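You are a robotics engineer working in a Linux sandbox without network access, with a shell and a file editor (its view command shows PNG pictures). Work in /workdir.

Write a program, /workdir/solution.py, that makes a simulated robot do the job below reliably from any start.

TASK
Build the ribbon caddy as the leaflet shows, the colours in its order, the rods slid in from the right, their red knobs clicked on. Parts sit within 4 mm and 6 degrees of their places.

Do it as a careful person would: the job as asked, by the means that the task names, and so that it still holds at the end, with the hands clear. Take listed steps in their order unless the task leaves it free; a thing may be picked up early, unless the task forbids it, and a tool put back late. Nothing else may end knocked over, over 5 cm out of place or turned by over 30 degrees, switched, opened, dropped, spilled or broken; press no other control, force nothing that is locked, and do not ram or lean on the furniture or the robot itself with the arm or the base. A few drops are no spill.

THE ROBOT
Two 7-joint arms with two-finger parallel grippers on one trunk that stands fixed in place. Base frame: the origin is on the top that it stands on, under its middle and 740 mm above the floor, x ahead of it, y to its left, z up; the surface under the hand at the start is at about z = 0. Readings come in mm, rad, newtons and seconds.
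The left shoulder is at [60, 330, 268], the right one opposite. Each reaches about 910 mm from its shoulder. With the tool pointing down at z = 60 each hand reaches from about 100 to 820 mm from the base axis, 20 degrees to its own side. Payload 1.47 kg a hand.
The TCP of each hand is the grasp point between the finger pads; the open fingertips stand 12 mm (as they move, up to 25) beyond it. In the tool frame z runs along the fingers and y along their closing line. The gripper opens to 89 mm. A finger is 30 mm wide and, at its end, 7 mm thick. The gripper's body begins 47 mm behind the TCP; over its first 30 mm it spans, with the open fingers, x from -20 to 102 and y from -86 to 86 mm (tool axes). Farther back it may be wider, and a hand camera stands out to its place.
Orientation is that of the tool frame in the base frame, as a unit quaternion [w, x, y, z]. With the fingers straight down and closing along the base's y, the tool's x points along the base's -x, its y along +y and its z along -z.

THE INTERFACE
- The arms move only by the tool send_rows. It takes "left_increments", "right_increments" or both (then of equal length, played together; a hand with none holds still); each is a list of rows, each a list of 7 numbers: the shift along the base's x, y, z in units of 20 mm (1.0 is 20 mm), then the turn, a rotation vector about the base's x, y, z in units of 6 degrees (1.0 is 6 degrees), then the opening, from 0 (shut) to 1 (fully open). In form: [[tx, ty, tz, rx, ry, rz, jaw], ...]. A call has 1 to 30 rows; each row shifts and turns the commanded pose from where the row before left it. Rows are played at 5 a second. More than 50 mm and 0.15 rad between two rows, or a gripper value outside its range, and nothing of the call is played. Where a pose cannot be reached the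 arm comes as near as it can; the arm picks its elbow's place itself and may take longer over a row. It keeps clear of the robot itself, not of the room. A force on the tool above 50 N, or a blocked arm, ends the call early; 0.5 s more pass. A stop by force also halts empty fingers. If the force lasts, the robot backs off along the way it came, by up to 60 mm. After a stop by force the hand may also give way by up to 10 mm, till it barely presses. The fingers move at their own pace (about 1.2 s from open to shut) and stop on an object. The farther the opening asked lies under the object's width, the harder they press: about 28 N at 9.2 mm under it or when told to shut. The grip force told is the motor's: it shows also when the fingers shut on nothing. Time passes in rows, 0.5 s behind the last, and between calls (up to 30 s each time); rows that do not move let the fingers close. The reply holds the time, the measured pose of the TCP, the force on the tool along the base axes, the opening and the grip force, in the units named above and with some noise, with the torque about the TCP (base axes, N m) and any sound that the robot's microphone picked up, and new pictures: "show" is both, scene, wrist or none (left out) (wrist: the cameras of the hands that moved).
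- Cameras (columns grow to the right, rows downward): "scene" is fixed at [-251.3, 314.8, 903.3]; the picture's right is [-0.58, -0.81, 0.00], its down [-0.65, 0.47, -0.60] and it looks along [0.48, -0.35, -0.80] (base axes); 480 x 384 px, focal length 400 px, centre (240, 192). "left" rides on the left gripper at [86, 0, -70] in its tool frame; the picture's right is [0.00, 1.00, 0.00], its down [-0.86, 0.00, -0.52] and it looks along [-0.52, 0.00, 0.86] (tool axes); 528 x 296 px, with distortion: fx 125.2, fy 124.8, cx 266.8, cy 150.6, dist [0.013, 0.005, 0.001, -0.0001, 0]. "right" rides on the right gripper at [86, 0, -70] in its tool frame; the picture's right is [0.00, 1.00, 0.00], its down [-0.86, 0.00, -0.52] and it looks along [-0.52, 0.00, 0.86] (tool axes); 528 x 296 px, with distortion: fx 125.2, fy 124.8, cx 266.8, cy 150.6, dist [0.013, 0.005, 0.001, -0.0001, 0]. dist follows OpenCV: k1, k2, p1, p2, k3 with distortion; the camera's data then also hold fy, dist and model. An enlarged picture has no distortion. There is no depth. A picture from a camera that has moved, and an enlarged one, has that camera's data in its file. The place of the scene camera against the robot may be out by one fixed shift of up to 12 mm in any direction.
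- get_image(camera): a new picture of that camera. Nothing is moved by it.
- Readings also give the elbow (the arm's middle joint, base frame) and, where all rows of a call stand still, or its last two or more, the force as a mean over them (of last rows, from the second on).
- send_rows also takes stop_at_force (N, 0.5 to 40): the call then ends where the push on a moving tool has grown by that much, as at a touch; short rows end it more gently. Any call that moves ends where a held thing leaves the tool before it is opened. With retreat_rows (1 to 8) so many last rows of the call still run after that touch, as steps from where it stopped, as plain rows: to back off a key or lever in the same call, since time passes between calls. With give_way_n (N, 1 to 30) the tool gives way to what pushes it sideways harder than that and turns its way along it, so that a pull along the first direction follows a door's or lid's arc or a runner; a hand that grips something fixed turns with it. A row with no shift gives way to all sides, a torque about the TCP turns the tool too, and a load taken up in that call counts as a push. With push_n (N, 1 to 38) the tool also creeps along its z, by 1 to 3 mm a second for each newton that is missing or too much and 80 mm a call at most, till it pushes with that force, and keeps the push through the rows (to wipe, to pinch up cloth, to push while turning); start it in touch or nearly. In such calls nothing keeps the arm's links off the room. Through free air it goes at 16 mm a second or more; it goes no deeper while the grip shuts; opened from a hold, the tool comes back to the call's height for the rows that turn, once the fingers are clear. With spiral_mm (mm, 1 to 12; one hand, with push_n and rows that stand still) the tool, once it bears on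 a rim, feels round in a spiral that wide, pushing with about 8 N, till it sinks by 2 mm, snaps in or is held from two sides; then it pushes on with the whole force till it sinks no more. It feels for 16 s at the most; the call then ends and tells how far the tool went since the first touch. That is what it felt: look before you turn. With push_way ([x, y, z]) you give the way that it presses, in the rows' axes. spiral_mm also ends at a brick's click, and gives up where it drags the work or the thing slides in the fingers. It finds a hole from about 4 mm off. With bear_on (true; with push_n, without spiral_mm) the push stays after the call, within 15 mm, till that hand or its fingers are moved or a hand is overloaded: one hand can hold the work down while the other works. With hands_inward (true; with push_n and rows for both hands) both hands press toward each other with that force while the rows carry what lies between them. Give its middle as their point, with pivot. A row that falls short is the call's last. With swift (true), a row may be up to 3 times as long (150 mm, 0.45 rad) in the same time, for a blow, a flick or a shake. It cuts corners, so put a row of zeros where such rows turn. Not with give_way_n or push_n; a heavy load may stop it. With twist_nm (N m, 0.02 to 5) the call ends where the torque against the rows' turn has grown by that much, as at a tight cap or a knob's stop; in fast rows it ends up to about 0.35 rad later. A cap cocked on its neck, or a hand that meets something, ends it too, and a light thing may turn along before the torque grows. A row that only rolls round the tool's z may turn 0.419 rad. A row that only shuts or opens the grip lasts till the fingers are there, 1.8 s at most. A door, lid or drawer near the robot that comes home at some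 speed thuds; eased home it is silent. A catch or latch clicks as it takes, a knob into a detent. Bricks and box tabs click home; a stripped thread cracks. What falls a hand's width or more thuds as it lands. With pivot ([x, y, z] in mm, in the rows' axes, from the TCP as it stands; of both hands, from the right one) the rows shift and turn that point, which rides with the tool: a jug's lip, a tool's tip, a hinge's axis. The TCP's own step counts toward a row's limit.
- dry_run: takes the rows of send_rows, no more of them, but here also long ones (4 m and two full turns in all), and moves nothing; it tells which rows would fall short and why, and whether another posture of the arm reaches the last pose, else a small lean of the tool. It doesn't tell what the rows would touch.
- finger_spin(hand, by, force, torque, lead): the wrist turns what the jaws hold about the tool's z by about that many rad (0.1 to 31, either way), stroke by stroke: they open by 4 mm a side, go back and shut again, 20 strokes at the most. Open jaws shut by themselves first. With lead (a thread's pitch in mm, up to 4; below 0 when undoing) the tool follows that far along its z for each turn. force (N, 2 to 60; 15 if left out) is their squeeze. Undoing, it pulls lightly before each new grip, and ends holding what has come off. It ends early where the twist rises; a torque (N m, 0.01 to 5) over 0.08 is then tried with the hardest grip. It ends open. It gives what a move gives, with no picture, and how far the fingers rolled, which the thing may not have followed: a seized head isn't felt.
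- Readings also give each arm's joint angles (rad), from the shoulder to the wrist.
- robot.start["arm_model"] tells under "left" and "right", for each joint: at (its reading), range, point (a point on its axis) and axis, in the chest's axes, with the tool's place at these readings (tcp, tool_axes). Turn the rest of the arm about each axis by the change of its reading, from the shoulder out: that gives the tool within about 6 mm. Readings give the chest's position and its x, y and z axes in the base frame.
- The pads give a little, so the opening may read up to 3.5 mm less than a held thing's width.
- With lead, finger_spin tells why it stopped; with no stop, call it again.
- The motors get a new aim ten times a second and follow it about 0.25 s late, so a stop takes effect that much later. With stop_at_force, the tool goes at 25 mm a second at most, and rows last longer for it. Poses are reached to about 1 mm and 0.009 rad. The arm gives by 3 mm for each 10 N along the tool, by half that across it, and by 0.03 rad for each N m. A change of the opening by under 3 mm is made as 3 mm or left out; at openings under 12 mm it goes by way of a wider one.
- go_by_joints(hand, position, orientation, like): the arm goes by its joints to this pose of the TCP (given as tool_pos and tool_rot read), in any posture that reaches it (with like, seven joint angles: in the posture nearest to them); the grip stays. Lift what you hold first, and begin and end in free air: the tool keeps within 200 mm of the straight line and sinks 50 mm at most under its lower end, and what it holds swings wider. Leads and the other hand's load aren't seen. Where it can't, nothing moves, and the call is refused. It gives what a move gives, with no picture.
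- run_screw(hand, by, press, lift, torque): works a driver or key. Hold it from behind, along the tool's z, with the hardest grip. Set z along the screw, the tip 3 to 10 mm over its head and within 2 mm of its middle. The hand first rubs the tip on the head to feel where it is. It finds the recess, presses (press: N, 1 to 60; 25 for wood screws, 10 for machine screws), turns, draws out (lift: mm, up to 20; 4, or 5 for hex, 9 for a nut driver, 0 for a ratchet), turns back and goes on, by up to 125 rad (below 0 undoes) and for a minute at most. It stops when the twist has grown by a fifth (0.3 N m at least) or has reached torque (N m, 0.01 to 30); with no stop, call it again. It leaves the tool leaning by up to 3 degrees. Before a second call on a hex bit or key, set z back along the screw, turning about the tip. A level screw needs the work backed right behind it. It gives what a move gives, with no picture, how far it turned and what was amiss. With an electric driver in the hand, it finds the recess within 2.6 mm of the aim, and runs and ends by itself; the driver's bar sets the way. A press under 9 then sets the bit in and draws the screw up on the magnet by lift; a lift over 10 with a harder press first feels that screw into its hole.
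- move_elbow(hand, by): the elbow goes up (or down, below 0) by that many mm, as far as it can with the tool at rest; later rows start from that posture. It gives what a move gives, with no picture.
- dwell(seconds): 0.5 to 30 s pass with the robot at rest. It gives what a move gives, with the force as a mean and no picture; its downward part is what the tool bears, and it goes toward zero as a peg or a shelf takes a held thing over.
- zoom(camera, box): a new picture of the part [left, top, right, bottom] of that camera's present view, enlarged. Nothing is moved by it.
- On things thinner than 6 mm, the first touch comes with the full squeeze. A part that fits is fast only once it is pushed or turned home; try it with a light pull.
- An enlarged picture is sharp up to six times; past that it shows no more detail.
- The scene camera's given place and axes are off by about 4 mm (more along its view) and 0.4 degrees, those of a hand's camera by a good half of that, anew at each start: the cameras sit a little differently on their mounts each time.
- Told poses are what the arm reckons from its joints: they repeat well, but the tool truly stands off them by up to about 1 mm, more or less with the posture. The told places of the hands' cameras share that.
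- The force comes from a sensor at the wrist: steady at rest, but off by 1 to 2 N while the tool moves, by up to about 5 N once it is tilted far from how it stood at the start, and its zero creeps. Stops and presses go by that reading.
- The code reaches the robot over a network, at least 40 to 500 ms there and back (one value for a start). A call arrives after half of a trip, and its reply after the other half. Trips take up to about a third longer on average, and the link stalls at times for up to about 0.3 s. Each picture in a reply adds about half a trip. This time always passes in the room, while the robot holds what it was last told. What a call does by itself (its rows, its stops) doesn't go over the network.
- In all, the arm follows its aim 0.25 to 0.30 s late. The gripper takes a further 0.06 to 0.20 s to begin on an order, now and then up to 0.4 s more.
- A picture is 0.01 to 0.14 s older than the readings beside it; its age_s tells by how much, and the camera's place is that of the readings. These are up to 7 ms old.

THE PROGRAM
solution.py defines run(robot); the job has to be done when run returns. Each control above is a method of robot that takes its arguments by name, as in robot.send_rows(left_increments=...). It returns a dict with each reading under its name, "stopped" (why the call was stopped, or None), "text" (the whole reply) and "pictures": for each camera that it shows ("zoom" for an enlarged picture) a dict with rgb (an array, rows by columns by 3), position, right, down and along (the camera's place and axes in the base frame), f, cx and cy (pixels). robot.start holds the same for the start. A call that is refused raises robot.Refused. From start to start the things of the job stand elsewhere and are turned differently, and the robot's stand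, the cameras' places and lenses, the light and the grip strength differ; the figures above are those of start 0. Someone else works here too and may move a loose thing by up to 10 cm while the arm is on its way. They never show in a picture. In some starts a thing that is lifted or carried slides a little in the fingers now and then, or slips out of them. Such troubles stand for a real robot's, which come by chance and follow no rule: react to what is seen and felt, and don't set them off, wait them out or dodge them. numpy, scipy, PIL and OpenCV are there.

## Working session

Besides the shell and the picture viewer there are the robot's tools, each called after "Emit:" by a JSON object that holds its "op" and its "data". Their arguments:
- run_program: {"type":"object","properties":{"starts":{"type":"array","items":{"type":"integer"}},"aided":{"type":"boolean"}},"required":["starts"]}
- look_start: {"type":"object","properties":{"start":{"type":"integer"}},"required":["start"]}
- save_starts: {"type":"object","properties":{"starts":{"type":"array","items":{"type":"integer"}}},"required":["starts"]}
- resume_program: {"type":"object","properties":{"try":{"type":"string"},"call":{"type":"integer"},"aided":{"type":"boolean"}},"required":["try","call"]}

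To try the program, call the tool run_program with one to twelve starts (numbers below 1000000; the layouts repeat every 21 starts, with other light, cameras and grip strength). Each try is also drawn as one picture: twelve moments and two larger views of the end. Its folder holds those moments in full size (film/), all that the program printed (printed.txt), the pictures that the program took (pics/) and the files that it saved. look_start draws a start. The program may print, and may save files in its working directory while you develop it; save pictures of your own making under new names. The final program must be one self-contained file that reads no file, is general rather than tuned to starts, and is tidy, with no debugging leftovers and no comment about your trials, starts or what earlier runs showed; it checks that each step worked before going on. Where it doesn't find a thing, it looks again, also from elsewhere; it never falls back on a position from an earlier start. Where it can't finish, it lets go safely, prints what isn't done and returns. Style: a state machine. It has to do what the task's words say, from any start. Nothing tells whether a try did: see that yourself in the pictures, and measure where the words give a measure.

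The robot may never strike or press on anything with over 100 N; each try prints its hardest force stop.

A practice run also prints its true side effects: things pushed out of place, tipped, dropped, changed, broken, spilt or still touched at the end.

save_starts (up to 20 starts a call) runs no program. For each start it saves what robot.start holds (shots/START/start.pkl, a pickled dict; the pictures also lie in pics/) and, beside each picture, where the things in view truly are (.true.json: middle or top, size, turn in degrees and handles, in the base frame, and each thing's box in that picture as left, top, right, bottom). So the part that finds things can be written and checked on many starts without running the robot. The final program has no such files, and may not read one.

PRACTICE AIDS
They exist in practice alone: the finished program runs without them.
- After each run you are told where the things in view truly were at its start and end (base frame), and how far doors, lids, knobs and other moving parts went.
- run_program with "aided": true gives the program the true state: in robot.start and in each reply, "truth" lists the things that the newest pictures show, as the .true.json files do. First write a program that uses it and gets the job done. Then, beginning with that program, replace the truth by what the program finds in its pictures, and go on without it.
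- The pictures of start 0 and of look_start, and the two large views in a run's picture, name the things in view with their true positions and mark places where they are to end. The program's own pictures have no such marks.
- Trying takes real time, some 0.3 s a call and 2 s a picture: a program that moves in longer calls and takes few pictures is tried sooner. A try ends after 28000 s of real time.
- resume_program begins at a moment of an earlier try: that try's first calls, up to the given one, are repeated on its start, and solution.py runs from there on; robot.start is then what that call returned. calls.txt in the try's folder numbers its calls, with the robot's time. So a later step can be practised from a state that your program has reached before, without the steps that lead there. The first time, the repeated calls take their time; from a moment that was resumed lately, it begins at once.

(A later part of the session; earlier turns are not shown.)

```bash
cd /workdir && cat src/55_room.py src/20_kin.py
```

```text
# ---------------------------------------------------------------------------
# Keeping clear: which postures are free, and the ways between them
# ---------------------------------------------------------------------------

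class Room:
    """The two arms and what stands on the table."""

    SWIVELS = (0.0, 0.5, -0.5)
    TRAVEL_GAP = 14.0

    def __init__(self, robot):
        self.left, self.right = self.arms = Arm(robot, "left"), Arm(robot, "right")
        self.left.other, self.right.other = self.right, self.left
        self.guards = np.vstack([moved_balls(shift(arm.kinematics.shoulder), GUARD_BALLS) for arm in self.arms])
        self.things, self.furniture = [], []

    def known(self):
        return [thing for thing in self.things + self.furniture if thing.pose is not None]

    def loads(self):
        return [arm.load for arm in self.arms if arm.load]

    def gap(self, balls, spare=(), table=True):
        """The least room between the balls and the table or what stands on it, other than the spared things."""
        least = (balls[:, 2] - balls[:, 3]).min() if table else 100.0
        for thing in self.known():
            if thing not in (*spare, *self.loads()):
                if (np.linalg.norm(balls[:, :3] - thing.middle(), axis=1) - balls[:, 3]).min() < (
                        least + thing.shape.radius):
                    least = min(least, thing.gap(balls))
        return least

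    def hand_fits(self, pose, width, spare=(), may_touch=False):
        """Whether the hand has room to work at this pose."""
        return (self.gap(moved_balls(pose, body_balls(width)), spare) > 5
                and self.gap(moved_balls(pose, finger_balls(width)), spare) > (-5 if may_touch else 0.3))

    @staticmethod
    def arm_balls(arm, joints, width=None):
        """The balls of the links, and those of the hand with what it holds."""
        links, tool = arm.kinematics.balls(joints)
        hand = hand_balls(arm.width if width is None else width)
        if arm.load:
            hand = np.vstack([hand, moved_balls(arm.load.in_hand, arm.load.shape.balls)])
        return links, moved_balls(tool, hand)

    def own_slack(self, arm, joints, width):
        """The room to spare between the arm, at this opening, and itself, the post and the things on the table."""
        (links, hand), tool = self.arm_balls(arm, joints, width), arm.kinematics.tool_pose(joints)
        forearm = np.vstack(links[4:])
        gripper = moved_balls(tool, np.vstack([finger_balls(width), body_balls(width)]))
        fixed = np.vstack([POST_BALLS, arm.other.kinematics.links[0]])
        return min(ball_gap(gripper, self.guards), ball_gap(hand, links[0]), ball_gap(hand, np.vstack(links[1:4])) - 15,
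                   ball_gap(np.vstack(links[5:]), np.vstack(links[:2])) - 15,
                   ball_gap(moved_balls(tool, CAMERA_BALL), forearm) - 15,
                   ball_gap(np.vstack([*links[2:], hand]), fixed) - 20, self.gap(forearm) - 25)

    def mutual_slack(self, arm, joints, other_joints):
        """The room to spare between the two arms, whose bulky upper parts get a wider berth."""
        both = self.arm_balls(arm, joints), self.arm_balls(arm.other, other_joints)
        return ball_gap(*(np.vstack([links[1], np.vstack(links[2:4]) + (0, 0, 0, 30), *links[4:], hand])
                          for links, hand in both)) - 25

    def slack(self, arm, joints):
        """The room to spare all round, were the arm to pass through this posture at speed."""
        return min(self.gap(self.arm_balls(arm, joints)[1]) - self.TRAVEL_GAP, self.own_slack(arm, joints, arm.width),
                   self.mutual_slack(arm, joints, arm.other.joints))

    def reach(self, arm, poses, width):
        """Postures in which the arm can pass straight through these poses at this opening, or None."""
        kinematics = arm.kinematics
        for swivel in self.SWIVELS:
            for joints in kinematics.postures(poses[-1], swivel):
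                postures = []
                for pose in poses[::-1]:
                    joints = kinematics.follow(joints, pose)
                    if joints is None or min(self.own_slack(arm, joints, width),
                                             self.mutual_slack(arm, joints, arm.other.parked)) < 3:
                        break
                    postures.insert(0, joints)
                else:
                    return postures
        return None

    @staticmethod
    def detours(arm, goal):
        """Postures by way of which the arm may get to the goal: lifted ones first, then ones drawn by chance."""
        kinematics, ends, chance = arm.kinematics, (arm.joints, goal), np.random.default_rng(0)
        for joints in ends:
            lifted = kinematics.follow(joints, shift(0, 0, 110) @ kinematics.tool_pose(joints))
            if lifted is not None:
                yield lifted
        for joints in ends:
            yield np.r_[joints[0], -0.45, 0, 2.1, 0, 1.5, joints[6]]
        for spread in np.linspace(0.1, 0.6, 120):
            joints = ends[0] + chance.random(7) * (ends[1] - ends[0]) + chance.normal(0, spread, 7)
            joints[3] -= spread
            if kinematics.is_easy(joints):
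                yield joints

    def route(self, arm, goal):
        """Postures that lead to the goal along free straight lines between joint angles, or None."""
        least = min(0.0, self.slack(arm, arm.joints) - 3)

        def is_open(start, end):
            count = int((np.abs(end - start) * (14, 14, 14, 14, 9, 9, 5)).max()) + 2
            return all(self.slack(arm, joints) > least for joints in np.linspace(end, start, count))

        def way_to(stop, ways):
            shortest = sorted(ways, key=lambda way: np.abs(np.diff([*way, stop], axis=0)).sum())[:4]
            return next((way for way in shortest if is_open(way[-1], stop)), None)

        if not is_open(goal, goal):
            return None
        if is_open(arm.joints, goal):
            return [goal]
        trees = [[arm.joints]], [[goal]]
        for stop in self.detours(arm, goal):
            there, back = ways = [way_to(stop, tree) for tree in trees]
            if there and back:
                return [*there[1:], stop, *back[::-1]]
            for tree, way in zip(trees, ways):
                if way:
                    tree.append([*way, stop])
        return None

    def travel(self, arm, goal, then=()):
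        """Go to a posture; the other arm first leaves if it is in the way of that or of the postures to come."""
        apart = all(self.mutual_slack(arm, joints, arm.other.joints) > 0 for joints in (goal, *then))
        route = self.route(arm, goal) if apart else None
        if route is None:
            self.park(arm.other)
            route = self.route(arm, goal)
        self.drive(arm, route)

    def park(self, arm):
        self.drive(arm, self.route(arm, arm.parked))

    @staticmethod
    def drive(arm, route):
        if route is None:
            raise Setback(f"there is no free way for the {arm.side} arm")
        for joints in route:
            if np.abs(joints - arm.joints).max() > 0.02:
                arm.swing(joints)


# ---------------------------------------------------------------------------
# The shape and the kinematics of an arm
# ---------------------------------------------------------------------------

FULL_OPENING = 88.9
CAMERA_BALL = np.array([(94.0, 0, -85, 25)])


def fingertip(width):
    """How far the fingertips stand beyond the TCP at this opening."""
    return float(np.interp(width, [0, 15, 29, 45, 59, 75, 89], [24.2, 24.8, 24.6, 23.3, 21.0, 17.0, 11.7]))


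def ball_row(start, end, radius, count):
    """Balls (x, y, z, radius) evenly along a line."""
    return np.c_[np.linspace(start, end, count), np.full(count, float(radius))]


@functools.cache
def finger_balls(width):
    """The two pads and the ribs behind them as balls in the tool frame."""
    tip, rows = fingertip(width), []
    for side in (-1, 1):
        pad, rib = side * (width / 2 + 3.3), side * (width / 2 + 6.5)
        rows += [ball_row((x, pad, tip - 3.3), (x, pad, tip - 38), 3.3, 6) for x in (-12, -4, 4, 12)]
        rows += [ball_row((x, rib, tip - 14), (x, rib, tip - 44), 6.5, 5) for x in (-3, 3)]
    return np.vstack(rows)


@functools.cache
def body_balls(width):
    """The rest of the gripper, with its camera, as balls in the tool frame."""
    tip = fingertip(width)
    rows = [ball_row((3, -30, -71), (3, 30, -71), 27, 3), ball_row((0, -18, -108), (0, 18, -108), 36, 2),
            ball_row((0, 0, -150), (0, 0, -258), 44, 4), CAMERA_BALL, [(60, 0, -110, 14), (-42, 0, -102, 27)]]
    rows += [ball_row((0, side * (width / 2 + 15.5), tip - 50), (0, side * (44 + 0.37 * width), tip - 72), 11, 3)
             for side in (-1, 1)]
    return np.vstack(rows)


@functools.cache
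def hand_balls(width):
    """The whole gripper, with one ball for each finger."""
    tip = fingertip(width)
    return np.vstack([body_balls(width), [(0, side * (width / 2 + 4), tip - 18, 22) for side in (-1, 1)]])


def moved_balls(pose, balls):
    return np.c_[apply(pose, balls[:, :3]), balls[:, 3]]


def ball_gap(first, second):
    """The least room between two sets of balls."""
    apart = np.linalg.norm(first[:, None, :3] - second[None, :, :3], axis=2)
    return float((apart - first[:, None, 3] - second[None, :, 3]).min())


# The right arm's links with all joints at zero, from its shoulder: {joints before it: balls}. The left is its mirror.
LINK_BALLS = {
    0: np.vstack([ball_row((0, 0, -240), (0, 0, 0), 50, 8), [(0, 0, -285, 70), (-70, 0, -235, 28)]]),
    1: ball_row((0, 35, 0), (0, 70, 0), 52, 2),
    2: np.vstack([ball_row((0, 80, 45), (0, 60, 115), 52, 3), ball_row((0, 15, 130), (0, 0, 200), 52, 3)]),
    3: np.vstack([ball_row((10, 0, 235), (52, 0, 293), 50, 3), ball_row((52, -35, 293), (52, -68, 293), 48, 2)]),
    4: np.vstack([ball_row((35, -75, 325), (-15, -40, 390), 48, 3), ball_row((-25, -10, 410), (-25, 0, 480), 45, 3)]),
    5: np.vstack([ball_row((-25, -15, 520), (-25, -65, 635), 42, 4), [(-25, 0, 635, 44)]]),
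    6: np.array([(-63.0, 0, 635, 46)]),
}
# The robot does not let a gripper into this space round the column of an arm.
GUARD_BALLS = np.vstack([ball_row((17, 0, -213), (9, 0, -186), 72, 3), ball_row((4, 0, -240), (4, 0, -40), 70, 9)])
POST_BALLS = np.vstack([ball_row((0, 0, 20), (0, 0, 60), 48, 2), ball_row((50, 0, 92), (-75, 0, 92), 30, 5),
                        ball_row((-8, 0, 120), (-140, 0, 800), 26, 24)])


class Kinematics:
    """Where an arm's links are at given joint angles, and which angles reach a pose."""

    WRIST_SEEDS = ((0.0, 1.2), (1.3, 1.0), (-1.3, 1.0), (0.0, -0.7))

    def __init__(self, model, chest):
        self.zero = np.array(model["at"])
        self.limits = np.array(model["range"])
        self.points = np.array(model["point"]) + chest
        self.axes = unit(model["axis"])
        self.shoulder = self.points[0]
        self.tool = shift(np.array(model["tcp"]) + chest)
        self.tool[:3, :3] = Rotation.from_matrix(np.array(model["tool_axes"]).T).as_matrix()
        upright = self.frames(np.zeros(7))
        mirror = np.array([1, np.sign(self.axes[0, 2]), 1, 1])
        self.links = {joint: moved_balls(inverse(upright[joint]) @ shift(self.shoulder), balls * mirror)
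                      for joint, balls in LINK_BALLS.items()}

    def frames(self, joints):
        """How each link has moved from the model's posture, from the foot to the hand."""
        frames = [np.eye(4)]
        for point, axis, angle in zip(self.points, self.axes, joints - self.zero):
            step = spin(axis * angle)
            step[:3, 3] = point - step[:3, :3] @ point
            frames.append(frames[-1] @ step)
        return frames

    def tool_pose(self, joints):
        return self.frames(joints)[7] @ self.tool

    def balls(self, joints):
        """The balls of each link, and the tool's pose."""
        frames = self.frames(joints)
        return [moved_balls(frames[joint], balls) for joint, balls in self.links.items()], frames[7] @ self.tool

    def postures(self, pose, swivel=0.0):
        """Joint angles that reach the pose well within their limits, with the third joint at swivel."""
        wrist = apply(pose, (0, 0, -247)) - self.shoulder
        if np.linalg.norm(wrist) > 720:
            return
        found = []
        for roll, pitch in self.WRIST_SEEDS:
            joints = np.array([np.radians(heading(wrist)) * self.axes[0, 2], 0, swivel, 2.0, roll, pitch, 0])
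            frames = self.frames(joints)
            across, wanted = (frames[7] @ self.tool)[:3, 1], pose[:3, 1]
            joints[6] = np.arctan2(np.cross(across, wanted) @ frames[6][:3, :3] @ self.axes[6], across @ wanted)
            joints = self._converge(joints, pose)
            if joints is None:
                continue
            joints[::2] = wrap(joints[::2], 2 * np.pi)
            if self.is_easy(joints) and all(np.abs(joints - other).max() > 0.1 for other in found):
                found.append(joints)
                yield joints

    def follow(self, joints, pose):
        """The joint angles after a short straight move from these to the pose, or None."""
        after = self._converge(joints, pose)
        return after if after is not None and self.is_easy(after) and np.abs(after - joints).max() < 1.3 else None

    def is_easy(self, joints):
        """Whether no joint is near a limit and the elbow is not stretched."""
        return np.minimum(joints - self.limits[:, 0], self.limits[:, 1] - joints).min() > 0.08 and joints[3] > 0.65

    def _converge(self, joints, pose):
        for _ in range(30):
            frames = np.array(self.frames(joints))
            tool = frames[7] @ self.tool
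            error = np.r_[(place(pose) - place(tool)) / 300, rotvec_between(tool, pose)]
            if np.abs(error).max() < 5e-4:
                return joints
            axes = np.einsum("nij,nj->ni", frames[:7, :3, :3], self.axes)
            points = np.einsum("nij,nj->ni", frames[:7, :3, :3], self.points) + frames[:7, :3, 3]
            jacobian = np.c_[np.cross(axes, place(tool) - points) / 300, axes].T
            jacobian[:, 2] = 0
            step = jacobian.T @ np.linalg.solve(jacobian @ jacobian.T + 1e-4 * np.eye(6), error)
            joints = joints + step * min(1.0, 0.5 / np.abs(step).max())
        return None
```

```bash
cd /workdir && cat src/50_arm.py; cat dev/trace.py; cat dev/ld.py; cat /tmp/d.py | head -50
```

```text
# ---------------------------------------------------------------------------
# The robot: readings, moves and pictures
# ---------------------------------------------------------------------------

CARRY_HEIGHT = 108.0


def hover_over(tool, rise, backwards=0.5):
    """Where the open fingers come from and go back to: higher by rise, in the plane of their pads."""
    closing = tool[:3, 1]
    way = Z - closing * closing[2] - backwards * tool[:3, 2]
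    return shift(way * rise / way[2]) @ tool


class Setback(Exception):
    """A step did not work; the state machine decides what to do about it."""

    blame = 12.0  # what it adds to the cost of trying the step in the same way again


class OutOfReach(Setback):
    """An arm could not get to where it was sent."""

    blame = 80.0

    def __init__(self, arm):
        super().__init__(f"the {arm.side} hand could not reach its aim")


class Refusal(Setback):
    """The robot refused a call and did not move."""


class Lost(Setback):
    """Things are not where they were believed to be, so the table has to be looked over again."""

    def __init__(self, what, how):
        super().__init__(f"the {what.name} {how}")


class Arm:
    """One arm with its gripper and its camera."""

    def __init__(self, robot, side):
        start = robot.start
        self.robot, self.side = robot, side
        self.kinematics = Kinematics(start["arm_model"][side], np.round(start["chest position"]))
        self.outward = np.sign(self.kinematics.shoulder[1])
        x, y, _ = self.kinematics.shoulder + (280, self.outward * 280, 0)
        self.parked = next(self.kinematics.postures(tool_down(x, y, 360, self.outward * 90)))
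        self.other = None
        self.load = None
        self.clicked = False
        self._read(start)
        self.opening = self.width
        self.lens = start["pictures"][side]
        self.picture_size = np.array(self.lens["rgb"].shape[1::-1], float)
        self.told_mount = inverse(self.pose) @ camera_pose(self.lens)
        self.mount = Offset(Offset.MOUNT)
        self.table_tint = TABLE_TINT

    def _read(self, reply):
        w, x, y, z = reply[self.side + "_tool_rot"]
        self.pose = shift(reply[self.side + "_tool_pos"])
        self.pose[:3, :3] = Rotation.from_quat([x, y, z, w]).as_matrix()
        self.joints = np.array(reply[self.side + "_joint angles"])
        self.width = reply[self.side + "_width"]
        self.force = np.array(reply[self.side + "_contact_force"])
        self.moment = np.array(reply[self.side + "_moment"])
        if self.load:
            self.load.pose = self.pose @ self.load.in_hand

    def call(self, control, **arguments):
        """Use a control of the robot and take the readings of both arms from its reply."""
        try:
            reply = getattr(self.robot, control)(**arguments)
        except self.robot.Refused as refusal:
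            raise Refusal(f"{control} was refused: {refusal}") from refusal
        self._read(reply)
        self.other._read(reply)
        self.clicked |= bool(re.search(r"heard:.*(snap|click)", reply["text"]))
        for arm in (self, self.other):
            if arm.load and arm.width < arm.load.grip.width - 5:
                part, arm.load = arm.load, None
                raise Lost(part, "slipped out of the fingers")
        return reply

    def gripper(self):
        return Thing("gripper", gripper_shape(round(self.width)), pose=self.pose)

    def rest(self, seconds=0.5):
        return self.call("dwell", seconds=seconds)

    def rows(self, start, end, speed):
        """Equal rows along the straight line between two poses."""
        way, rotvec = place(end) - place(start), rotvec_between(start, end)
        count = int(np.clip(np.ceil(max(np.linalg.norm(way) / (speed / 5), np.linalg.norm(rotvec) / 0.06)), 1, 28))
        return [[*(way / count / 20).tolist(), *(np.degrees(rotvec) / count / 6).tolist(), self._jaw()]] * count

    def still_rows(self, count):
        return [[0.0] * 6 + [self._jaw()]] * count

    def _jaw(self):
        return float(np.clip(self.opening / FULL_OPENING, 0, 1))

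    def play(self, rows, **options):
        return self.call("send_rows", **{self.side + "_increments": rows}, **options)

    def glide(self, target, speed=100.0, **options):
        """Go straight to the target; tells why the move was stopped, or None."""
        return self.play(self.rows(self.pose, target, speed) + self.still_rows(2), **options)["stopped"]

    def move(self, target, speed=100.0):
        """Go straight to the target through free air."""
        for _ in range(2):
            stopped = self.glide(target, speed)
            if stopped:
                raise Setback(stopped)
            if distance(self.pose, target) < 3 and angle_between(self.pose, target) < 2:
                return
        raise OutOfReach(self)

    def settle(self, target):
        """Go straight to the target through free air and take out what error remains."""
        self.move(target, 60.0)
        for _ in range(3):
            if distance(self.pose, target) < 0.3 and angle_between(self.pose, target) < 0.15:
                return
            self.glide(between(self.pose, target, 0.7))

    def feel(self, target, force, speed=15.0):
        """Go towards the target till the tool meets this force; tells by how far it stopped short."""
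        way = unit(place(target) - place(self.pose))
        reply = self.play(self.rows(self.pose, target, speed) + self.still_rows(2), stop_at_force=force)
        if "out of reach" in reply["text"]:
            raise OutOfReach(self)
        return float((place(target) - place(self.pose)) @ way)

    def thread(self, poses, force):
        """Follow poses from the first, where the tool stands, unless it meets this force; tells if it got through."""
        for start, end in itertools.pairwise(poses):
            start = shift(0.5 * (place(self.pose) - place(start))) @ start
            if self.play(self.rows(start, end, 20.0) + self.still_rows(1), stop_at_force=force)["stopped"]:
                return False
        return True

    def press_against_other(self, way, most):
        """Push this way, giving to sideways forces while the other hand stands its ground, till there is a click."""
        other, stand, unloaded = self.other, self.other.pose, self.force
        for _ in range(25):
            force = self.force - unloaded
            if self.clicked or -force @ way > most:
                return
            steps = {self: 2.5 * way + 0.2 * (force - way * (force @ way)), other: place(stand) - place(other.pose)}
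            self.call("send_rows", **{arm.side + "_increments": arm.rows(np.eye(4), shift(step), 100.0)
                                      + arm.still_rows(4) for arm, step in steps.items()})

    def ease(self, way):
        """Give way to the push that the tool feels along this way."""
        give = 0.4 * np.clip(self.force @ way - 1, 0, 35)
        self.play(self.rows(np.eye(4), shift(give * way), 40.0) + self.still_rows(2))

    def withdraw(self, way):
        """Back off this way from what the shut fingers push, then rise clear."""
        self.ease(way)
        self.move(shift(10 * way) @ self.pose, 40.0)
        self.move(hover_over(self.pose, 80))

    def let_go(self, pose):
        """Leave the load where it now rests, at this pose, and rise clear of it."""
        part, self.load = self.load, None
        part.pose = pose
        self.set_opening(part.grip.width + 5)
        self.move(hover_over(self.pose, CARRY_HEIGHT - part.lowest()))

    def get_clear(self):
        """Rise from among the things on the table, with the load if there is one and with nothing else."""
        rise = CARRY_HEIGHT - (self.load.lowest() if self.load else self.pose[2, 3] - 30)
        if rise < 5:
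            return
        if not self.load and self.opening < self.width - 3:
            self.set_opening(self.width + 6)
        top = shift(0, 0, rise) @ self.pose if self.load else hover_over(self.pose, rise)
        try:
            self.move(top, 50.0)
        except OutOfReach:
            self.move(shift(0.5 * rise * unit((place(top) - self.kinematics.shoulder) * (1, 1, 0))) @ top, 50.0)

    def search(self, way):
        """Feel round for the opening that the load has missed, and press it in."""
        self.play(self.still_rows(10), push_n=6, push_way=way.tolist(), spiral_mm=2.5)

    def set_opening(self, width):
        self.opening = width
        self.play(self.still_rows(4))

    def swing(self, joints, piece=1.3):
        """Go to a posture along the straight line between joint angles; in shorter pieces where one is refused."""
        pieces = int(np.abs(joints - self.joints)[:6].max() / piece) + 1 + (piece < 1)
        for posture in np.linspace(self.joints, joints, pieces + 1)[1:]:
            pose = self.kinematics.tool_pose(posture)
            x, y, z, w = Rotation.from_matrix(pose[:3, :3]).as_quat().tolist()
            try:
                stopped = self.call("go_by_joints", hand=self.side, position=place(pose).tolist(),
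                                    orientation=[w, x, y, z], like=posture.tolist())["stopped"]
            except Refusal:
                if piece > 0.2:
                    self.swing(posture, piece / 3)
                else:
                    self.move(pose)
            else:
                if stopped:
                    raise Setback(stopped)

    def pixels(self, points, pose):
        """Roughly where the hand's camera would show these points, with the tool at this pose."""
        local = apply(inverse(pose @ self.told_mount), np.atleast_2d(points))
        return self.lens["f"] * local[:, :2] / np.maximum(local[:, 2:], 10) + (self.lens["cx"], self.lens["cy"])

    def look(self, points, border=1.15, offset=None):
        """A picture from the hand's camera, enlarged as far as it still shows all these points."""
        pixels, size = self.pixels(points, self.pose), self.picture_size
        low, high = np.clip(pixels.min(0), 0, size), np.clip(pixels.max(0), 0, size)
        half = size / 2 * np.clip(border * ((high - low) / size).max(), 1 / 6, 0.9)
        middle = np.clip((low + high) / 2, half, size - half)
        try:
            reply = self.robot.zoom(camera=self.side, box=np.r_[middle - half, middle + half].tolist())
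        except self.robot.Refused as refusal:
            raise Refusal(f"zoom was refused: {refusal}") from refusal
        return View(reply["pictures"]["zoom"], self, offset)


import pickle,time,os,sys,traceback,io
np.set_printoptions(precision=2,suppress=True,linewidth=200)
CFG=eval(open('/workdir/dev/cfg.txt').read())
LOG=open('log.txt','w',buffering=1);N=[0];CALLS=[0];LAST={}
def log(*a): print(*a,file=LOG)
def tw(T): return np.r_[T[:3,3],np.degrees(rotvec_between(np.eye(4),T))]
def dbg(view,things,others,name):
    k=2;im=cv2.resize(view.rgb[...,::-1],None,fx=k,fy=k,interpolation=cv2.INTER_CUBIC)
    for t in things:
        P,px,n,sc=view.outline(t,[o for o in others if o is not t])
        if not len(P): continue
        out=view.edges(px,n,np.maximum(2/sc,2),t.edge_colour)
        for p,o,s in zip(px,out,sc):
            c=(255,0,255) if np.isnan(o) else (0,255,0) if abs(o*s)<0.3+0.5*s else (0,0,255)
            cv2.circle(im,tuple(np.round(((p+.5)*k-.5)*16).astype(int)),18,c,-1,cv2.LINE_AA,4)
    N[0]+=1;cv2.imwrite('d%03d.jpg'%N[0],im)
    pickle.dump(dict(tint=view.arm.table_tint,grippers=[(a.width,g.pose) for a,g in zip((view.arm,view.arm.other),view.grippers)],rgb=view.rgb,camera=view.camera,f=view.focal,c=view.centre,things=[(t.name,t.colour,t.pose) for t in things]),open('d%03d.pkl'%N[0],'wb'))
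    return N[0]
class Spy:
    def __init__(s,r): s.r=r;s.start=r.start;s.Refused=r.Refused
    def __getattr__(s,n):
        def f(**k):
            try: r=getattr(s.r,n)(**k)
            except s.Refused as e:
                log("   REFUSED",n,e,k.get("like") and np.array(k["like"]));raise
            CALLS[0]+=1
            if r.get('truth'): LAST['truth']=r['truth']
            if 'time_s' in r: LAST['t']=r['time_s']
            odd=[l for l in r['text'].split('\n') if l and not l.startswith(('time_s','left_','right_','chest','left joints','right joints','every row','stopped in row'))] if n!='zoom' else []
            st=r['stopped'] if r['stopped'] and 'as much as was asked' not in r['stopped'] else ''
            if odd or st: log('   TEXT',CALLS[0],n,st,odd)
            return r
        return f
def wrapm(cls,name,after):
    old=getattr(cls,name)
    def f(self,*a,**k):
        g=after(self,*a,**k);next(g)
        try: r=old(self,*a,**k)
        except Exception as e:
            try: g.send(e)
            except StopIteration: pass
            raise
        try: g.send(r)
        except StopIteration: pass
        return r
    setattr(cls,name,f)
def t_feel(a,target,force,*x,**k):
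    r=yield
    log('   feel',a.side,force,'N short',r if isinstance(r,Exception) else round(r,1),'off',tw(inverse(target)@a.pose),'F',a.force,'w',a.width)
wrapm(Arm,'feel',t_feel)
_fit=fit
def fit(doubts,views,*a,**k):
    r=_fit(doubts,views,*a,**k);LAST['fit']=r;return r
def t_look(a,*x,**k):
    LAST['view']=yield
wrapm(Arm,'look',t_look)
_bf=best_fit
def best_fit(*a):
    LAST['bf']=_bf(*a);return LAST['bf']
def t_confirm(e,part,*x,**k):
    old=part.pose;LAST['bf']=(-1,-1);r=yield
    log('   confirm',part.name,'%.2f fill %.2f'%LAST['bf'],tw(inverse(old)@part.pose),'d',dbg(LAST['view'],[part],e.in_sight(),''))
wrapm(Eyes,'confirm',t_confirm)
def t_measure(e,part,base,doubt,views,*x,**k):
    op,ob=part.pose,base.pose;r=yield
    r=LAST['fit']
    log('   measure base %.2f'%r.get(base,-1),tw(inverse(ob)@base.pose),'part %.2f fill %.2f'%(r.get(part,-1),fill(part,views,e.in_sight())),tw(inverse(op)@part.pose),'rel',place(inverse(base.pose)@part.pose),'d',[dbg(v,[base,part],e.in_sight(),'') for v in views])
wrapm(Eyes,'measure',t_measure)
def t_cfind(c,t,st,*x,**k):
    shape,colour=t.shape,t.name;r=yield
    if not isinstance(r,Exception): log('   find',colour,len(c.views),' | '.join('%.2f %s s%d'%(m,apply(p,shape.middle).round(),t.kind.stances.index(q)) for m,p,q in r))
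wrapm(Chart,'find',t_cfind)
def t_slide(e,arm,views):
    old=arm.load.pose;t0=time.process_time();r=yield
    if time.process_time()-t0>1.5: log('   slide search cpu %.0f'%(time.process_time()-t0),tw(inverse(old)@arm.load.pose))
wrapm(Eyes,'follow_slide',t_slide)
G=globals()
class P(pickle.Pickler):
    def persistent_id(s,o):
        if isinstance(o,Spy): return 'robot'
        if isinstance(o,(Kind,Shape)) or (isinstance(o,type) and G.get(o.__name__) is o and o is not Rotation):
            for k,v in G.items():
                if v is o: return k
        if isinstance(o,Grip):
            for k,v in G.items():
                if isinstance(v,Kind) and o in v.grips: return '%s.grips[%d]'%(k,v.grips.index(o))
        if isinstance(o,State): return 'State.'+o.name
def restore(f,robot):
    class U(pickle.Unpickler):
        def persistent_load(s,p): return robot if p=='robot' else eval(p,G)
    return U(open(f,'rb')).load()
def run(robot):
    robot=Spy(robot)
    if robot.start['time_s']>1:
        job,state,CALLS[0]=restore(CFG['resume'],robot)
        for a in job.room.arms: a._read(robot.start)
        CALLS[0]=CFG.get('call',CALLS[0])
    else:
        job,state=Job(robot),State.SURVEY
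        if CFG.get('seats'): job.seats=[job.seats[i] for i in CFG['seats']]
    if 'hook' in G: hook(job,robot)
    while state is not State.DONE:
        if state.name in CFG.get('dump',('CHOOSE','FIND_PARTS','RECOVER','CLICK_KNOB','PUSH_ROD','ALIGN')):
            v=job.eyes.views
            if state.name not in('FIND_PARTS','RECOVER'): job.eyes.views=[]
            try: P(open('s%04d_%s.pkl'%(CALLS[0],state.name),'wb')).dump((job,state,CALLS[0]))
            except Exception as e: log('nodump',e)
            job.eyes.views=v
        if state.name==CFG.get('stop'): break
        t0=time.process_time();log('[%d %.0fs] %s'%(CALLS[0],LAST.get('t',0),state.name));sb=job.setback
        new=job.step(state)
        if job.setback is not sb: log('  !!',state.name,job.setback)
        if time.process_time()-t0>5: log('   cpu %.0f'%(time.process_time()-t0))
        p=job.plan
        if new is State.APPROACH:
            log('  PLAN',p.part.name,p.part.middle().round(),'->',getattr(p.goal,'name','spot'),place(p.goal.pose).round(),p.arm.side,'grip',p.part.kind.grips.index(p.grip),'slant %.0f/%.0f'%(slant(p.grasp()),slant(p.goal.pose@p.last_turn@p.grip.pose)),p.pick_postures[-1],p.put_postures[-1])
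        if state is State.VERIFY and p and LAST.get('truth') and p.part.pose is not None:
            t=min(LAST['truth'],key=lambda t:np.linalg.norm(t['centre']-p.part.middle()));log('   truth',t['name'],t['centre']-p.part.middle(),t['yaw'],t['tilt'])
        if state is State.FIND_PARTS and not os.path.exists('layout.pkl'): pickle.dump(((job.eyes.low[1]+job.eyes.high[1])/2,[(t.kind.name,t.colour,t.pose) for t in [job.base]+job.parts]),open('layout.pkl','wb'))
        state=new
    log('END',CALLS[0],LAST.get('t'),'missing',[s.name for s in job.open_seats()])

_li=Lost.__init__
Lost.__init__=lambda s,p,*h: _li(s,p,*h) if h else Setback.__init__(s,p)
import sys,os,runpy,pickle,glob
os.makedirs('/tmp/ld',exist_ok=True);_c=os.getcwd();os.chdir('/tmp/ld')
exec(open('/workdir/dev/sol.py').read());exec(open('/workdir/dev/trace.py').read());os.chdir(_c);LOG=sys.stdout
def ld(f): return restore(f,None)[0]
exec(open('/workdir/dev/ld.py').read())
import time
def anyhow(ch,thing,others,point):
    chance=np.random.default_rng(0);shape=thing.shape
    skin=shape.balls[:,:3]-shape.middle;skin=skin[::1+len(skin)//60]
    likes=[cv2.GaussianBlur(v.likeness(v.smooth,thing.colour).astype(np.float32),(0,0),1.5) for v in ch.views]
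    n=3000
    mids=np.c_[point[:2]+chance.normal(0,20,(n,2)),chance.uniform(5,90,n)];turns=Rotation.random(n,random_state=chance)
    for spread in np.geomspace(12,1.5,8):
        pts=mids[:,None]+np.einsum('nij,kj->nki',turns.as_matrix(),0.9*skin)
        score=sum(cv2.remap(l,np.clip(v.project(pts)[0],-10,2000).astype(np.float32),None,cv2.INTER_LINEAR).mean(1) for v,l in zip(ch.views,likes))/len(likes)
        score-=np.maximum(-pts[...,2].min(1),0)/20
        best=np.argsort(-score)[:n//20]
        keep=[(score[k],mids[k],turns[k]) for k in best[:150:15]]
        k=np.repeat(best,20)
        mids=mids[k]+chance.normal(0,spread,(n,3));turns=Rotation.from_rotvec(chance.normal(0,spread/shape.radius,(n,3)))*turns[k]
    out=[]
    for s,m,r in keep:
        thing.pose=shift(m)@spin(r.as_rotvec())@shift(-shape.middle)
        sh=fit({thing:np.diag([36.]*3+[200.]*3)},ch.views,others,8)[thing];out.append((sh*fill(thing,ch.views,others),s,thing.pose))
    return sorted(out,key=lambda o:-o[0])
for f in sorted(glob.glob('/workdir/runs/036_*/drop*.pkl')):
    j,i,d=restore(f,None);p=j.parts[i];e=j.eyes;t=d['truth']
    if not t or (t['tilt'] in (90,0) and int(f[-6:-4]) not in (3,4,9,12)): continue
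    for nv in (2,4):
        t0=time.time();pt=np.array(t['centre'])+(10,-10,0);ch=e.chart(e.views[:nv],pt,p.shape.radius+70);p.pose=None
        r=ch.find(p,p.kind.stances,1,e.in_sight());t1=time.time()
        o=anyhow(ch,p,e.in_sight(),pt);p.pose=o[0][2]
        print(f[-16:],p.name,t['tilt'],nv,'stance %.2f'%(r[0][0] if r else 0),'| any',[round(float(x[0]),2) for x in o[:10:3]],'err',p.middle()-t['centre'],'tilt %.0f'%np.degrees(np.arccos(p.pose[2,0])),'%.1f %.1fs'%(t1-t0,time.time()-t1))
```

```bash
cd /workdir && ls runs/035_start13 | head -30; grep -v REFUSED runs/035_start13/log.txt | grep -n -B8 -A8 'no free way' | cut -c1-220 | head -60; ls runs/036_*/drop*
```

```text
calls.txt
d001.jpg
d001.pkl
d002.jpg
d002.pkl
d003.jpg
d003.pkl
drop01.jpg
drop01.pkl
film
film.png
log.txt
pics
printed.txt
solution.py
12-   find teal reel 14 1.04 [225. 226.  31.] s0 | 0.03 [252. 244.  31.] s0
13-   find rod 14 0.89 [ 426. -370.   17.] s0 | 0.75 [ 482. -371.   17.] s0
14-   find rod 14 0.75 [ 482. -371.   17.] s0
15-   find slotted bar 14 0.92 [409. 165.  12.] s0 | 0.92 [486. 137.  12.] s0
16-   find slotted bar 14 0.92 [486. 137.  12.] s0 | 0.10 [ 442. -333.   12.] s0
17-   find knob 14 0.86 [ 328. -490.   11.] s0 | 0.77 [ 197. -583.   11.] s0
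18-   find knob 14 0.77 [ 197. -583.   11.] s0
19-   find black reel 14 1.12 [134.  51.  31.] s0 | 0.25 [ 308. -418.   31.] s0
20:!! there is no free way for the left arm
21-   confirm slotted bar 1.00 fill 0.96 [-0.62  1.69 -0.01 -0.   -0.    0.04] d 1
22-   confirm slotted bar 1.00 fill 0.93 [-0.25  0.23 -0.02 -0.    0.    0.02] d 2
23-   feel left 8 N short 0.3 off [-0.18 -0.25 -0.32 -0.01  0.16  0.05] F [ 0.6 -0.1  0.3] w 24.0
24-   confirm slotted bar 1.00 fill 0.91 [-0.01  0.19 -0.01 -0.    0.   -0.04] d 3
25-   TEXT 85 send_rows  ['heard: thud']
26-DROP 1 slotted bar from [ 0.2  0.  89.4] -> (array([-0.06,  0.15, 12.  ]), -79.0, 0)
runs/036_start12/drop00.jpg
runs/036_start12/drop00.pkl
runs/036_start12/drop02.jpg
runs/036_start12/drop02.pkl
runs/036_start12/drop03.jpg
runs/036_start12/drop03.pkl
runs/036_start12/drop04.jpg
runs/036_start12/drop04.pkl
runs/036_start12/drop05.jpg
runs/036_start12/drop05.pkl
runs/036_start12/drop06.jpg
runs/036_start12/drop06.pkl
runs/036_start12/drop07.jpg
runs/036_start12/drop07.pkl
runs/036_start12/drop08.jpg
runs/036_start12/drop08.pkl
runs/036_start12/drop09.jpg
runs/036_start12/drop09.pkl
runs/036_start12/drop10.jpg
runs/036_start12/drop10.pkl
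runs/036_start12/drop11.jpg
runs/036_start12/drop11.pkl
runs/036_start12/drop12.jpg
runs/036_start12/drop12.pkl
runs/036_start12/drop13.jpg
runs/036_start12/drop13.pkl
runs/036_start12/drop14.jpg
runs/036_start12/drop14.pkl
runs/036_start12/drop15.jpg
runs/036_start12/drop15.pkl
runs/036_start5/drop00.jpg
runs/036_start5/drop00.pkl
runs/036_start5/drop01.jpg
runs/036_start5/drop01.pkl
runs/036_start5/drop02.jpg
runs/036_start5/drop02.pkl
runs/036_start5/drop03.jpg
runs/036_start5/drop03.pkl
runs/036_start5/drop04.jpg
runs/036_start5/drop04.pkl
runs/036_start5/drop05.jpg
runs/036_start5/drop05.pkl
runs/036_start5/drop06.jpg
runs/036_start5/drop06.pkl
runs/036_start5/drop07.jpg
runs/036_start5/drop07.pkl
runs/036_start5/drop08.jpg
runs/036_start5/drop08.pkl
runs/036_start5/drop09.jpg
runs/036_start5/drop09.pkl
runs/036_start5/drop10.jpg
runs/036_start5/drop10.pkl
runs/036_start5/drop11.jpg
runs/036_start5/drop11.pkl
runs/036_start5/drop12.jpg
runs/036_start5/drop12.pkl
runs/036_start5/drop13.jpg
runs/036_start5/drop13.pkl
runs/036_start5/drop14.jpg
runs/036_start5/drop14.pkl
runs/036_start5/drop15.jpg
runs/036_start5/drop15.pkl
```

```bash
cd /workdir && cat dev/x6.py; sed -n 60,84p runs/035_start13/calls.txt | cut -c1-420; head -12 runs/035_start13/log.txt | cut -c1-200
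```

```text
def hook(job,robot):
    state=State.SURVEY
    while state is not State.CHOOSE: state=job.step(state)
    rng=np.random.default_rng(int(abs(job.base.pose[0,3])*100));pl=job.planner;eyes=job.eyes;T0=[]
    for n,i in enumerate([14,15,12,13,0,1,2,3,4,5,6,7,8,9,10,11]):
        part=job.parts[i]
        try:
            plan=pl.plan(part,Spot(shift(0,0,3)@part.pose))
            if not plan: log('noplan',part.name);continue
            job.plan=plan;arm=plan.arm;job.approach()
            hover=plan.hover();arm.feel(plan.grasp(),8,25);eyes.confirm(part,arm,2);arm.set_opening(0)
            g=arm.pose;arm.move(part.kind.lift@arm.pose,40);s=rng.uniform(.25,.9)
            arm.move(between(arm.pose,hover,s));h=place(arm.pose)-place(g)
            before=[t['centre'] for t in LAST.get('truth',[])];at=part.middle()+h
            arm.set_opening(min(plan.grip.width+8,88));arm.move(hover)
            old=part.pose;part.pose=shift(h)@old;views=[]
            for az in (0,180,90,270):
                try: a=eyes.go_and_see([at*(1,1,0)],around([(az+o,abs(o)) for o in (0,20,-20,40,-40)],((150,220),(120,260),(200,300))))
                except Setback: continue
                views.append(a.look([at*(1,1,0)+apply(turn(Z,an),(part.shape.radius+90)*X) for an in range(0,360,30)],1.0))
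            tr=[t for t in LAST['truth'] if part.kind.name.split()[-1] in t['name'].split()[-1:]]
            tr=[t for t in tr if all(np.linalg.norm(t['centre']-p.middle())>6 for p in job.parts if p is not part and p.pose is not None)]
            t=min(tr,key=lambda t:np.linalg.norm(t['centre']-at),default=None)
            log('DROP',n,part.name,'from',h,'->',t and (np.array(t['centre'])-apply(old,part.shape.middle)*(1,1,0),t['yaw'],t['tilt']))
            part.pose=None;v=eyes.views;eyes.views=views
            P(open('drop%02d.pkl'%n,'wb')).dump((job,i,dict(at=at,truth=t,old=old)));eyes.views=v
            cv2.imwrite('drop%02d.jpg'%n,views[0].rgb[...,::-1])
            if t:
                part.pose=shift(np.array(t['centre'])-apply(old,part.shape.middle))@old
        except Setback as e:
            log('!!',e)
            for a in job.room.arms: a.get_clear()
    raise SystemExit
60 103.3 s go_by_joints
61 105.5 s go_by_joints
62 108.5 s go_by_joints
63 109.8 s dwell
64 110.2 s zoom
65 114.1 s go_by_joints
66 115.4 s dwell
67 115.8 s zoom
68 118.9 s go_by_joints
69 120.3 s dwell
70 120.6 s zoom
71 123.7 s go_by_joints
72 125.1 s dwell
73 125.5 s zoom
74 156.7 s go_by_joints
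75 163.4 s go_by_joints
76 166.2 s send_rows
77 166.5 s zoom
78 168.8 s send_rows
79 169.1 s zoom
80 172.9 s send_rows
81 173.3 s zoom
82 176.1 s send_rows
83 177.6 s send_rows
84 179.9 s send_rows
   find base 14 0.99 [ 296. -139.   21.] s0
   find end panel 14 0.97 [ 243. -410.   40.] s0 | 0.94 [ 263. -367.   40.] s0
   find end panel 14 1.22 [ 263. -367.   40.] s0 | 0.06 [580. 469.  40.] s0
   find blue reel 14 0.89 [130.  94.  31.] s0 | 0.03 [164. 101.  31.] s0
   find purple reel 14 0.93 [298. 117.  31.] s0 | 0.02 [274. 105.  31.] s0
   find pink reel 14 1.08 [120. 182.  31.] s0 | 0.10 [118. 204.  31.] s0
   find white reel 14 1.24 [250. 190.  31.] s0 | 0.07 [ 267. -441.   31.] s0
   find red reel 14 1.19 [275. 154.  31.] s0 | 0.06 [ 211. -589.   31.] s0
   find orange reel 14 0.92 [125. 138.  31.] s0 | 0.06 [153. 132.  31.] s0
   find yellow reel 14 1.26 [324.  81.  31.] s0 | 0.09 [294.  60.  31.] s0
   find green reel 14 0.97 [116. 225.  31.] s0 | 0.03 [154. 225.  31.] s0
   find teal reel 14 1.04 [225. 226.  31.] s0 | 0.03 [252. 244.  31.] s0
```

```bash
cd /workdir && cat src/70_plan.py
```

```text
# ---------------------------------------------------------------------------
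# Planning: which hand takes a part, by which grip, and where it can be put
# ---------------------------------------------------------------------------

class Plan:
    """One hand's move of one part: the grip, as turned at either end, and the postures on the way in there."""

    def __init__(self, part, goal, arm, grip, turns, postures):
        self.part, self.goal, self.arm, self.grip = part, goal, arm, grip
        self.first_turn, self.last_turn = (part.kind.turns[k] for k in turns)
        self.pick_postures, self.put_postures = postures
        self.choices = (part, arm, grip, turns[0]), (goal, arm, grip, turns[1])

    def choice(self):
        """The choice that is to blame if the plan fails now."""
        return self.choices[self.arm.load is self.part]

    def grasp(self):
        return self.part.pose @ self.first_turn @ self.grip.pose

    def hover(self):
        high, low = (place(self.arm.kinematics.tool_pose(self.pick_postures[k])) for k in (0, -1))
        return shift(high - low) @ self.grasp()

    def tool(self, back):
        """The tool's pose that has the held part this far short of its goal."""
        return shift(-back * self.goal.way) @ self.goal.pose @ self.last_turn @ inverse(self.part.in_hand)

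    def dipped(self, back):
        """The same for a rod, with its tip low: one that rubs the top of a reel's bore drags the reel askew."""
        hole = self.goal.pose @ shift(-6, 0)
        dip = np.degrees(2.3 / max(239 - back, 90))
        return hole @ turn(Y, -dip) @ inverse(hole) @ self.tool(back)


class Push:
    """How a hand's shut fingers come behind a rod or knob and push it towards its seat."""

    def __init__(self, part, seat, arm, attitude):
        self.part, self.goal, self.arm, self.attitude, self.postures = part, seat, arm, attitude, None
        lean, roll, flip = attitude
        way = seat.way
        tool = turn(Z, heading(way)) @ turn(X, roll) @ turn(Y, -lean) @ tool_down(0, 0, 0, 180 * flip)
        side = -1 if flip else 1
        corner, spot = apply(tool, [(15 * side, 0, fingertip(0)), (12 * side, 0, fingertip(0) - 5)])
        end = min(apply(seat.pose, part.shape.corners * X), key=way.dot)
        self.home = shift(end - spot + way * ((spot - corner) @ way)) @ tool
        self.behind = shift(-(max(seat.shortfall(part), 0) + 10) * way) @ self.home
        self.hover = hover_over(self.behind, 80)

    def choice(self):
        return self.part, self.arm, self.attitude


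class Holds:
    """The ways in which these arms may hold a part at one pose. Each is tried out once, when it is first asked for."""

    MOST_SLANT = 66.0

    def __init__(self, part, pose, arms, try_out):
        self.pose, self.arms, self.try_out, self.tried = pose, arms, try_out, {}
        self.tools = {grip: {k: pose @ one @ grip.pose for k, one in enumerate(part.kind.turns)
                             if slant(pose @ one @ grip.pose) < self.MOST_SLANT} for grip in part.kind.grips}

    def costs(self, arm, grip):
        """For each turn of the part, how awkward the grip is; those known to fail are left out."""
        stretch = abs(np.linalg.norm((place(self.pose) - arm.kinematics.shoulder)[:2]) - 380) / 20
        return [(stretch + slant(tool), k) for k, tool in self.tools[grip].items()
                if self.tried.get((arm, grip, k), True)]

    def postures(self, arm, grip, k):
        if (arm, grip, k) not in self.tried:
            self.tried[arm, grip, k] = self.try_out(arm, grip, self.tools[grip][k])
        return self.tried[arm, grip, k]

    def exist(self):
        options = [(cost, arm, grip, k) for grip in self.tools for arm in self.arms for cost, k in self.costs(arm, grip)]
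        return any(self.postures(*option[1:]) for option in sorted(options, key=lambda option: option[0]))


class Planner:
    def __init__(self, room):
        self.room = room
        self.failed = collections.Counter()

    def pick_postures(self, part, arm, grip, tool):
        for backwards in (0.5, 2.0) if slant(tool) > 20 else (0.5,):
            hover = hover_over(tool, max(CARRY_HEIGHT - part.lowest(), 60), backwards)
            poses = [between(hover, tool, share) for share in (0, 0.5, 0.8, 1)]
            fits = all(self.room.hand_fits(pose, grip.opening, [part]) for pose in poses[::-1])
            postures = fits and self.room.reach(arm, [*poses[:2], part.kind.lift @ tool, tool], grip.opening)
            if postures:
                return postures
        return None

    def put_postures(self, part, goal, arm, grip, tool):
        entry = shift(-goal.run * goal.way) @ tool
        lowest = apply(shift(-goal.run * goal.way) @ goal.pose, part.shape.corners)[:, 2].min()
        poses = [shift(0, 0, CARRY_HEIGHT + 8 - lowest) @ entry]
        poses += [between(entry, tool, share) for share in np.linspace(0, 1, 2 + int(goal.run / 70))]
        fits = all(self.room.hand_fits(pose, grip.width + 5, [part], part.kind is BARS) for pose in poses[::-1])
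        return self.room.reach(arm, poses, grip.width + 5) if fits else None

    def strain(self, arm, postures, width):
        """A cost for postures that are near a limit, hold the elbow out or leave little room."""
        joints, slack = postures[-1], min(self.room.own_slack(arm, joints, width) for joints in postures)
        return (10 * abs(joints[2]) + 30 * max(abs(joints[6]) - 2.4, 0) + 60 * max(joints[3] - 2.9, 0)
                + 8 * max(11 - slack, 0))

    def picks(self, part):
        return Holds(part, part.pose, self.room.arms, functools.partial(self.pick_postures, part))

    def puts(self, part, goal):
        """A knob goes on by the left hand, since the right one has to hold the rod against it."""
        arms = [self.room.left] if isinstance(goal, Seat) and goal.kind is KNOBS else self.room.arms
        return Holds(part, goal.pose, arms, functools.partial(self.put_postures, part, goal))

    def plan(self, part, goal, picks=None, puts=None):
        """The easiest plan that takes the part to the goal in one grip, or None."""
        picks, puts = picks or self.picks(part), puts or self.puts(part, goal)
        options = [(grip.penalty + first_cost + 1.2 * last_cost + self.failed[part, arm, grip, first]
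                    + self.failed[goal, arm, grip, last], arm, grip, first, last)
                   for grip in part.kind.grips for arm in puts.arms
                   for (first_cost, first), (last_cost, last) in itertools.product(picks.costs(arm, grip),
                                                                                   puts.costs(arm, grip))]
        best, least = None, np.inf
        for cost, arm, grip, first, last in sorted(options, key=lambda option: option[0]):
            if cost < least and puts.postures(arm, grip, last) and picks.postures(arm, grip, first):
                postures = picks.postures(arm, grip, first), puts.postures(arm, grip, last)
                cost += sum(self.strain(arm, end, grip.opening) for end in postures)
                cost += 2 * abs(postures[0][-1][6] - postures[1][-1][6])
                if cost < least:
                    best, least = Plan(part, goal, arm, grip, (first, last), postures), cost
        return best

    def onward(self, arm, goal):
        """A plan that takes the arm's load to the goal as it is held now, or None."""
        part = arm.load
        tools = [goal.pose @ one @ inverse(part.in_hand) for one in part.kind.turns]
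        for k in np.argsort([slant(tool) + angle_between(tool, arm.pose) / 4 + self.failed[goal, arm, part.grip, k]
                             for k, tool in enumerate(tools)]):
            postures = slant(tools[k]) < Holds.MOST_SLANT and self.put_postures(part, goal, arm, part.grip, tools[k])
            if postures:
                return Plan(part, goal, arm, part.grip, (k, k), (None, postures))
        return None

    def pushes(self, part, seat, arm):
        """The ways, easiest first, in which this arm can push a rod or knob home."""
        def cost(attitude):
            return attitude[0] + 1.2 * abs(attitude[1]) + self.failed[part, arm, attitude]

        for attitude in sorted(itertools.product((0, 15, 30, 45, 60), LEANS, (1, 0)), key=cost):
            push = Push(part, seat, arm, attitude)
            poses = [push.hover, push.behind, push.home]
            if all(self.room.hand_fits(pose, 0, [part]) for pose in poses):
                push.postures = self.room.reach(arm, poses, 0)
                if push.postures:
                    yield push

    def backing(self, rod, plan, postures):
        """How the free hand can hold the rod while the plan's arm goes through these postures, or None."""
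        backer = plan.arm.other
        return next((push for push in self.pushes(rod, rod.seat, backer)
                     if all(self.room.mutual_slack(backer, own, other) > 0
                            for own in push.postures for other in postures)), None)

    def free_spots(self, part, poses, gap):
        """Those of the poses at which the part would stand clear of all else, each with the room around it."""
        for pose in poses:
            balls = moved_balls(pose, part.shape.balls)
            if self.room.gap(balls[::12], [part], table=False) > gap:
                room = self.room.gap(balls, [part], table=False)
                if room > gap:
                    yield pose, room

    def sites(self, base):
        """Where to build, best first: the label towards the robot, within easy reach of both hands."""
        def cost(pose, room):
            x, y, _ = place(pose)
            rod_line = apply(pose, np.linspace((-260, -ROW, 0), (400, -ROW, 0), 30))
            cramp = sum(max(170 - np.linalg.norm((rod_line - arm.kinematics.shoulder)[:, :2], axis=1).min(), 0) ** 2
                        for arm in self.room.arms)
            return (abs(x - 345) / 3 + abs(y - 20) / 8 + abs(wrap(heading(pose[:3, 1]))) + 2 * max(35 - room, 0)
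                    + cramp / 10 + 35 * (pose is not base.pose))

        poses = [flat_pose(x, y, yaw) for x in range(215, 400, 10) for y in range(-220, 241, 10)
                 for yaw in (-105, -97, -90, -83, -75, -65)]
        if abs(heading(base.pose[:3, 1])) < 20 and base.lowest() < 10:
            poses.append(base.pose)
        sites = []
        for pose, _ in sorted(self.free_spots(base, poses, 6), key=lambda spot: cost(*spot)):
            if all(distance(pose, site.pose) + 2 * angle_between(pose, site.pose) > 18 for site in sites):
                sites.append(Spot(pose))
            if len(sites) == 15:
                break
        return sites

    def resting_spots(self, part, stance):
        """Free places on the table for the part in this stance, those that both hands reach easily first."""
        poses = [flat_pose(x, y, yaw) @ stance.centred(part.shape)
                 for x in range(150, 480, 30) for y in range(-400, 401, 30) for yaw in (0, 90)]
        spots = sorted(self.free_spots(part, poses, 30), key=lambda spot: np.linalg.norm(
            apply(spot[0], part.shape.middle) - (380, 100, 0)) - 3 * min(spot[1], 70))
        return [Spot(pose) for pose, _ in spots[:40]]

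    def relay(self, part, seat):
        """A plan that puts the part down where one grip can take it on to its seat, or None."""
        present, picks, puts = part.pose, self.picks(part), self.puts(part, seat)
        for stance in part.kind.stances if puts.exist() and picks.exist() else ():
            for spot in [] if stance.holder else self.resting_spots(part, stance):
                part.pose = spot.pose
                onward = self.plan(part, seat, puts=puts)
                part.pose = present
                plan = onward and self.plan(part, spot, picks=picks)
                if plan:
                    return plan
        return None

    def first_move(self, parts, seat):
        """A plan that takes one of the parts to the seat, or else to a place on the way there, or None."""
        return next(filter(None, (make(part, seat) for make in (self.plan, self.relay) for part in parts)), None)

    def put_down(self, arm):
        """A plan that puts the arm's load on the table, or None."""
        part = arm.load
        spots = self.sites(part) if part.kind is BASES else (
            spot for stance in part.kind.stances if not stance.holder for spot in self.resting_spots(part, stance))
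        return next(filter(None, (self.onward(arm, spot) for spot in spots)), None)
```

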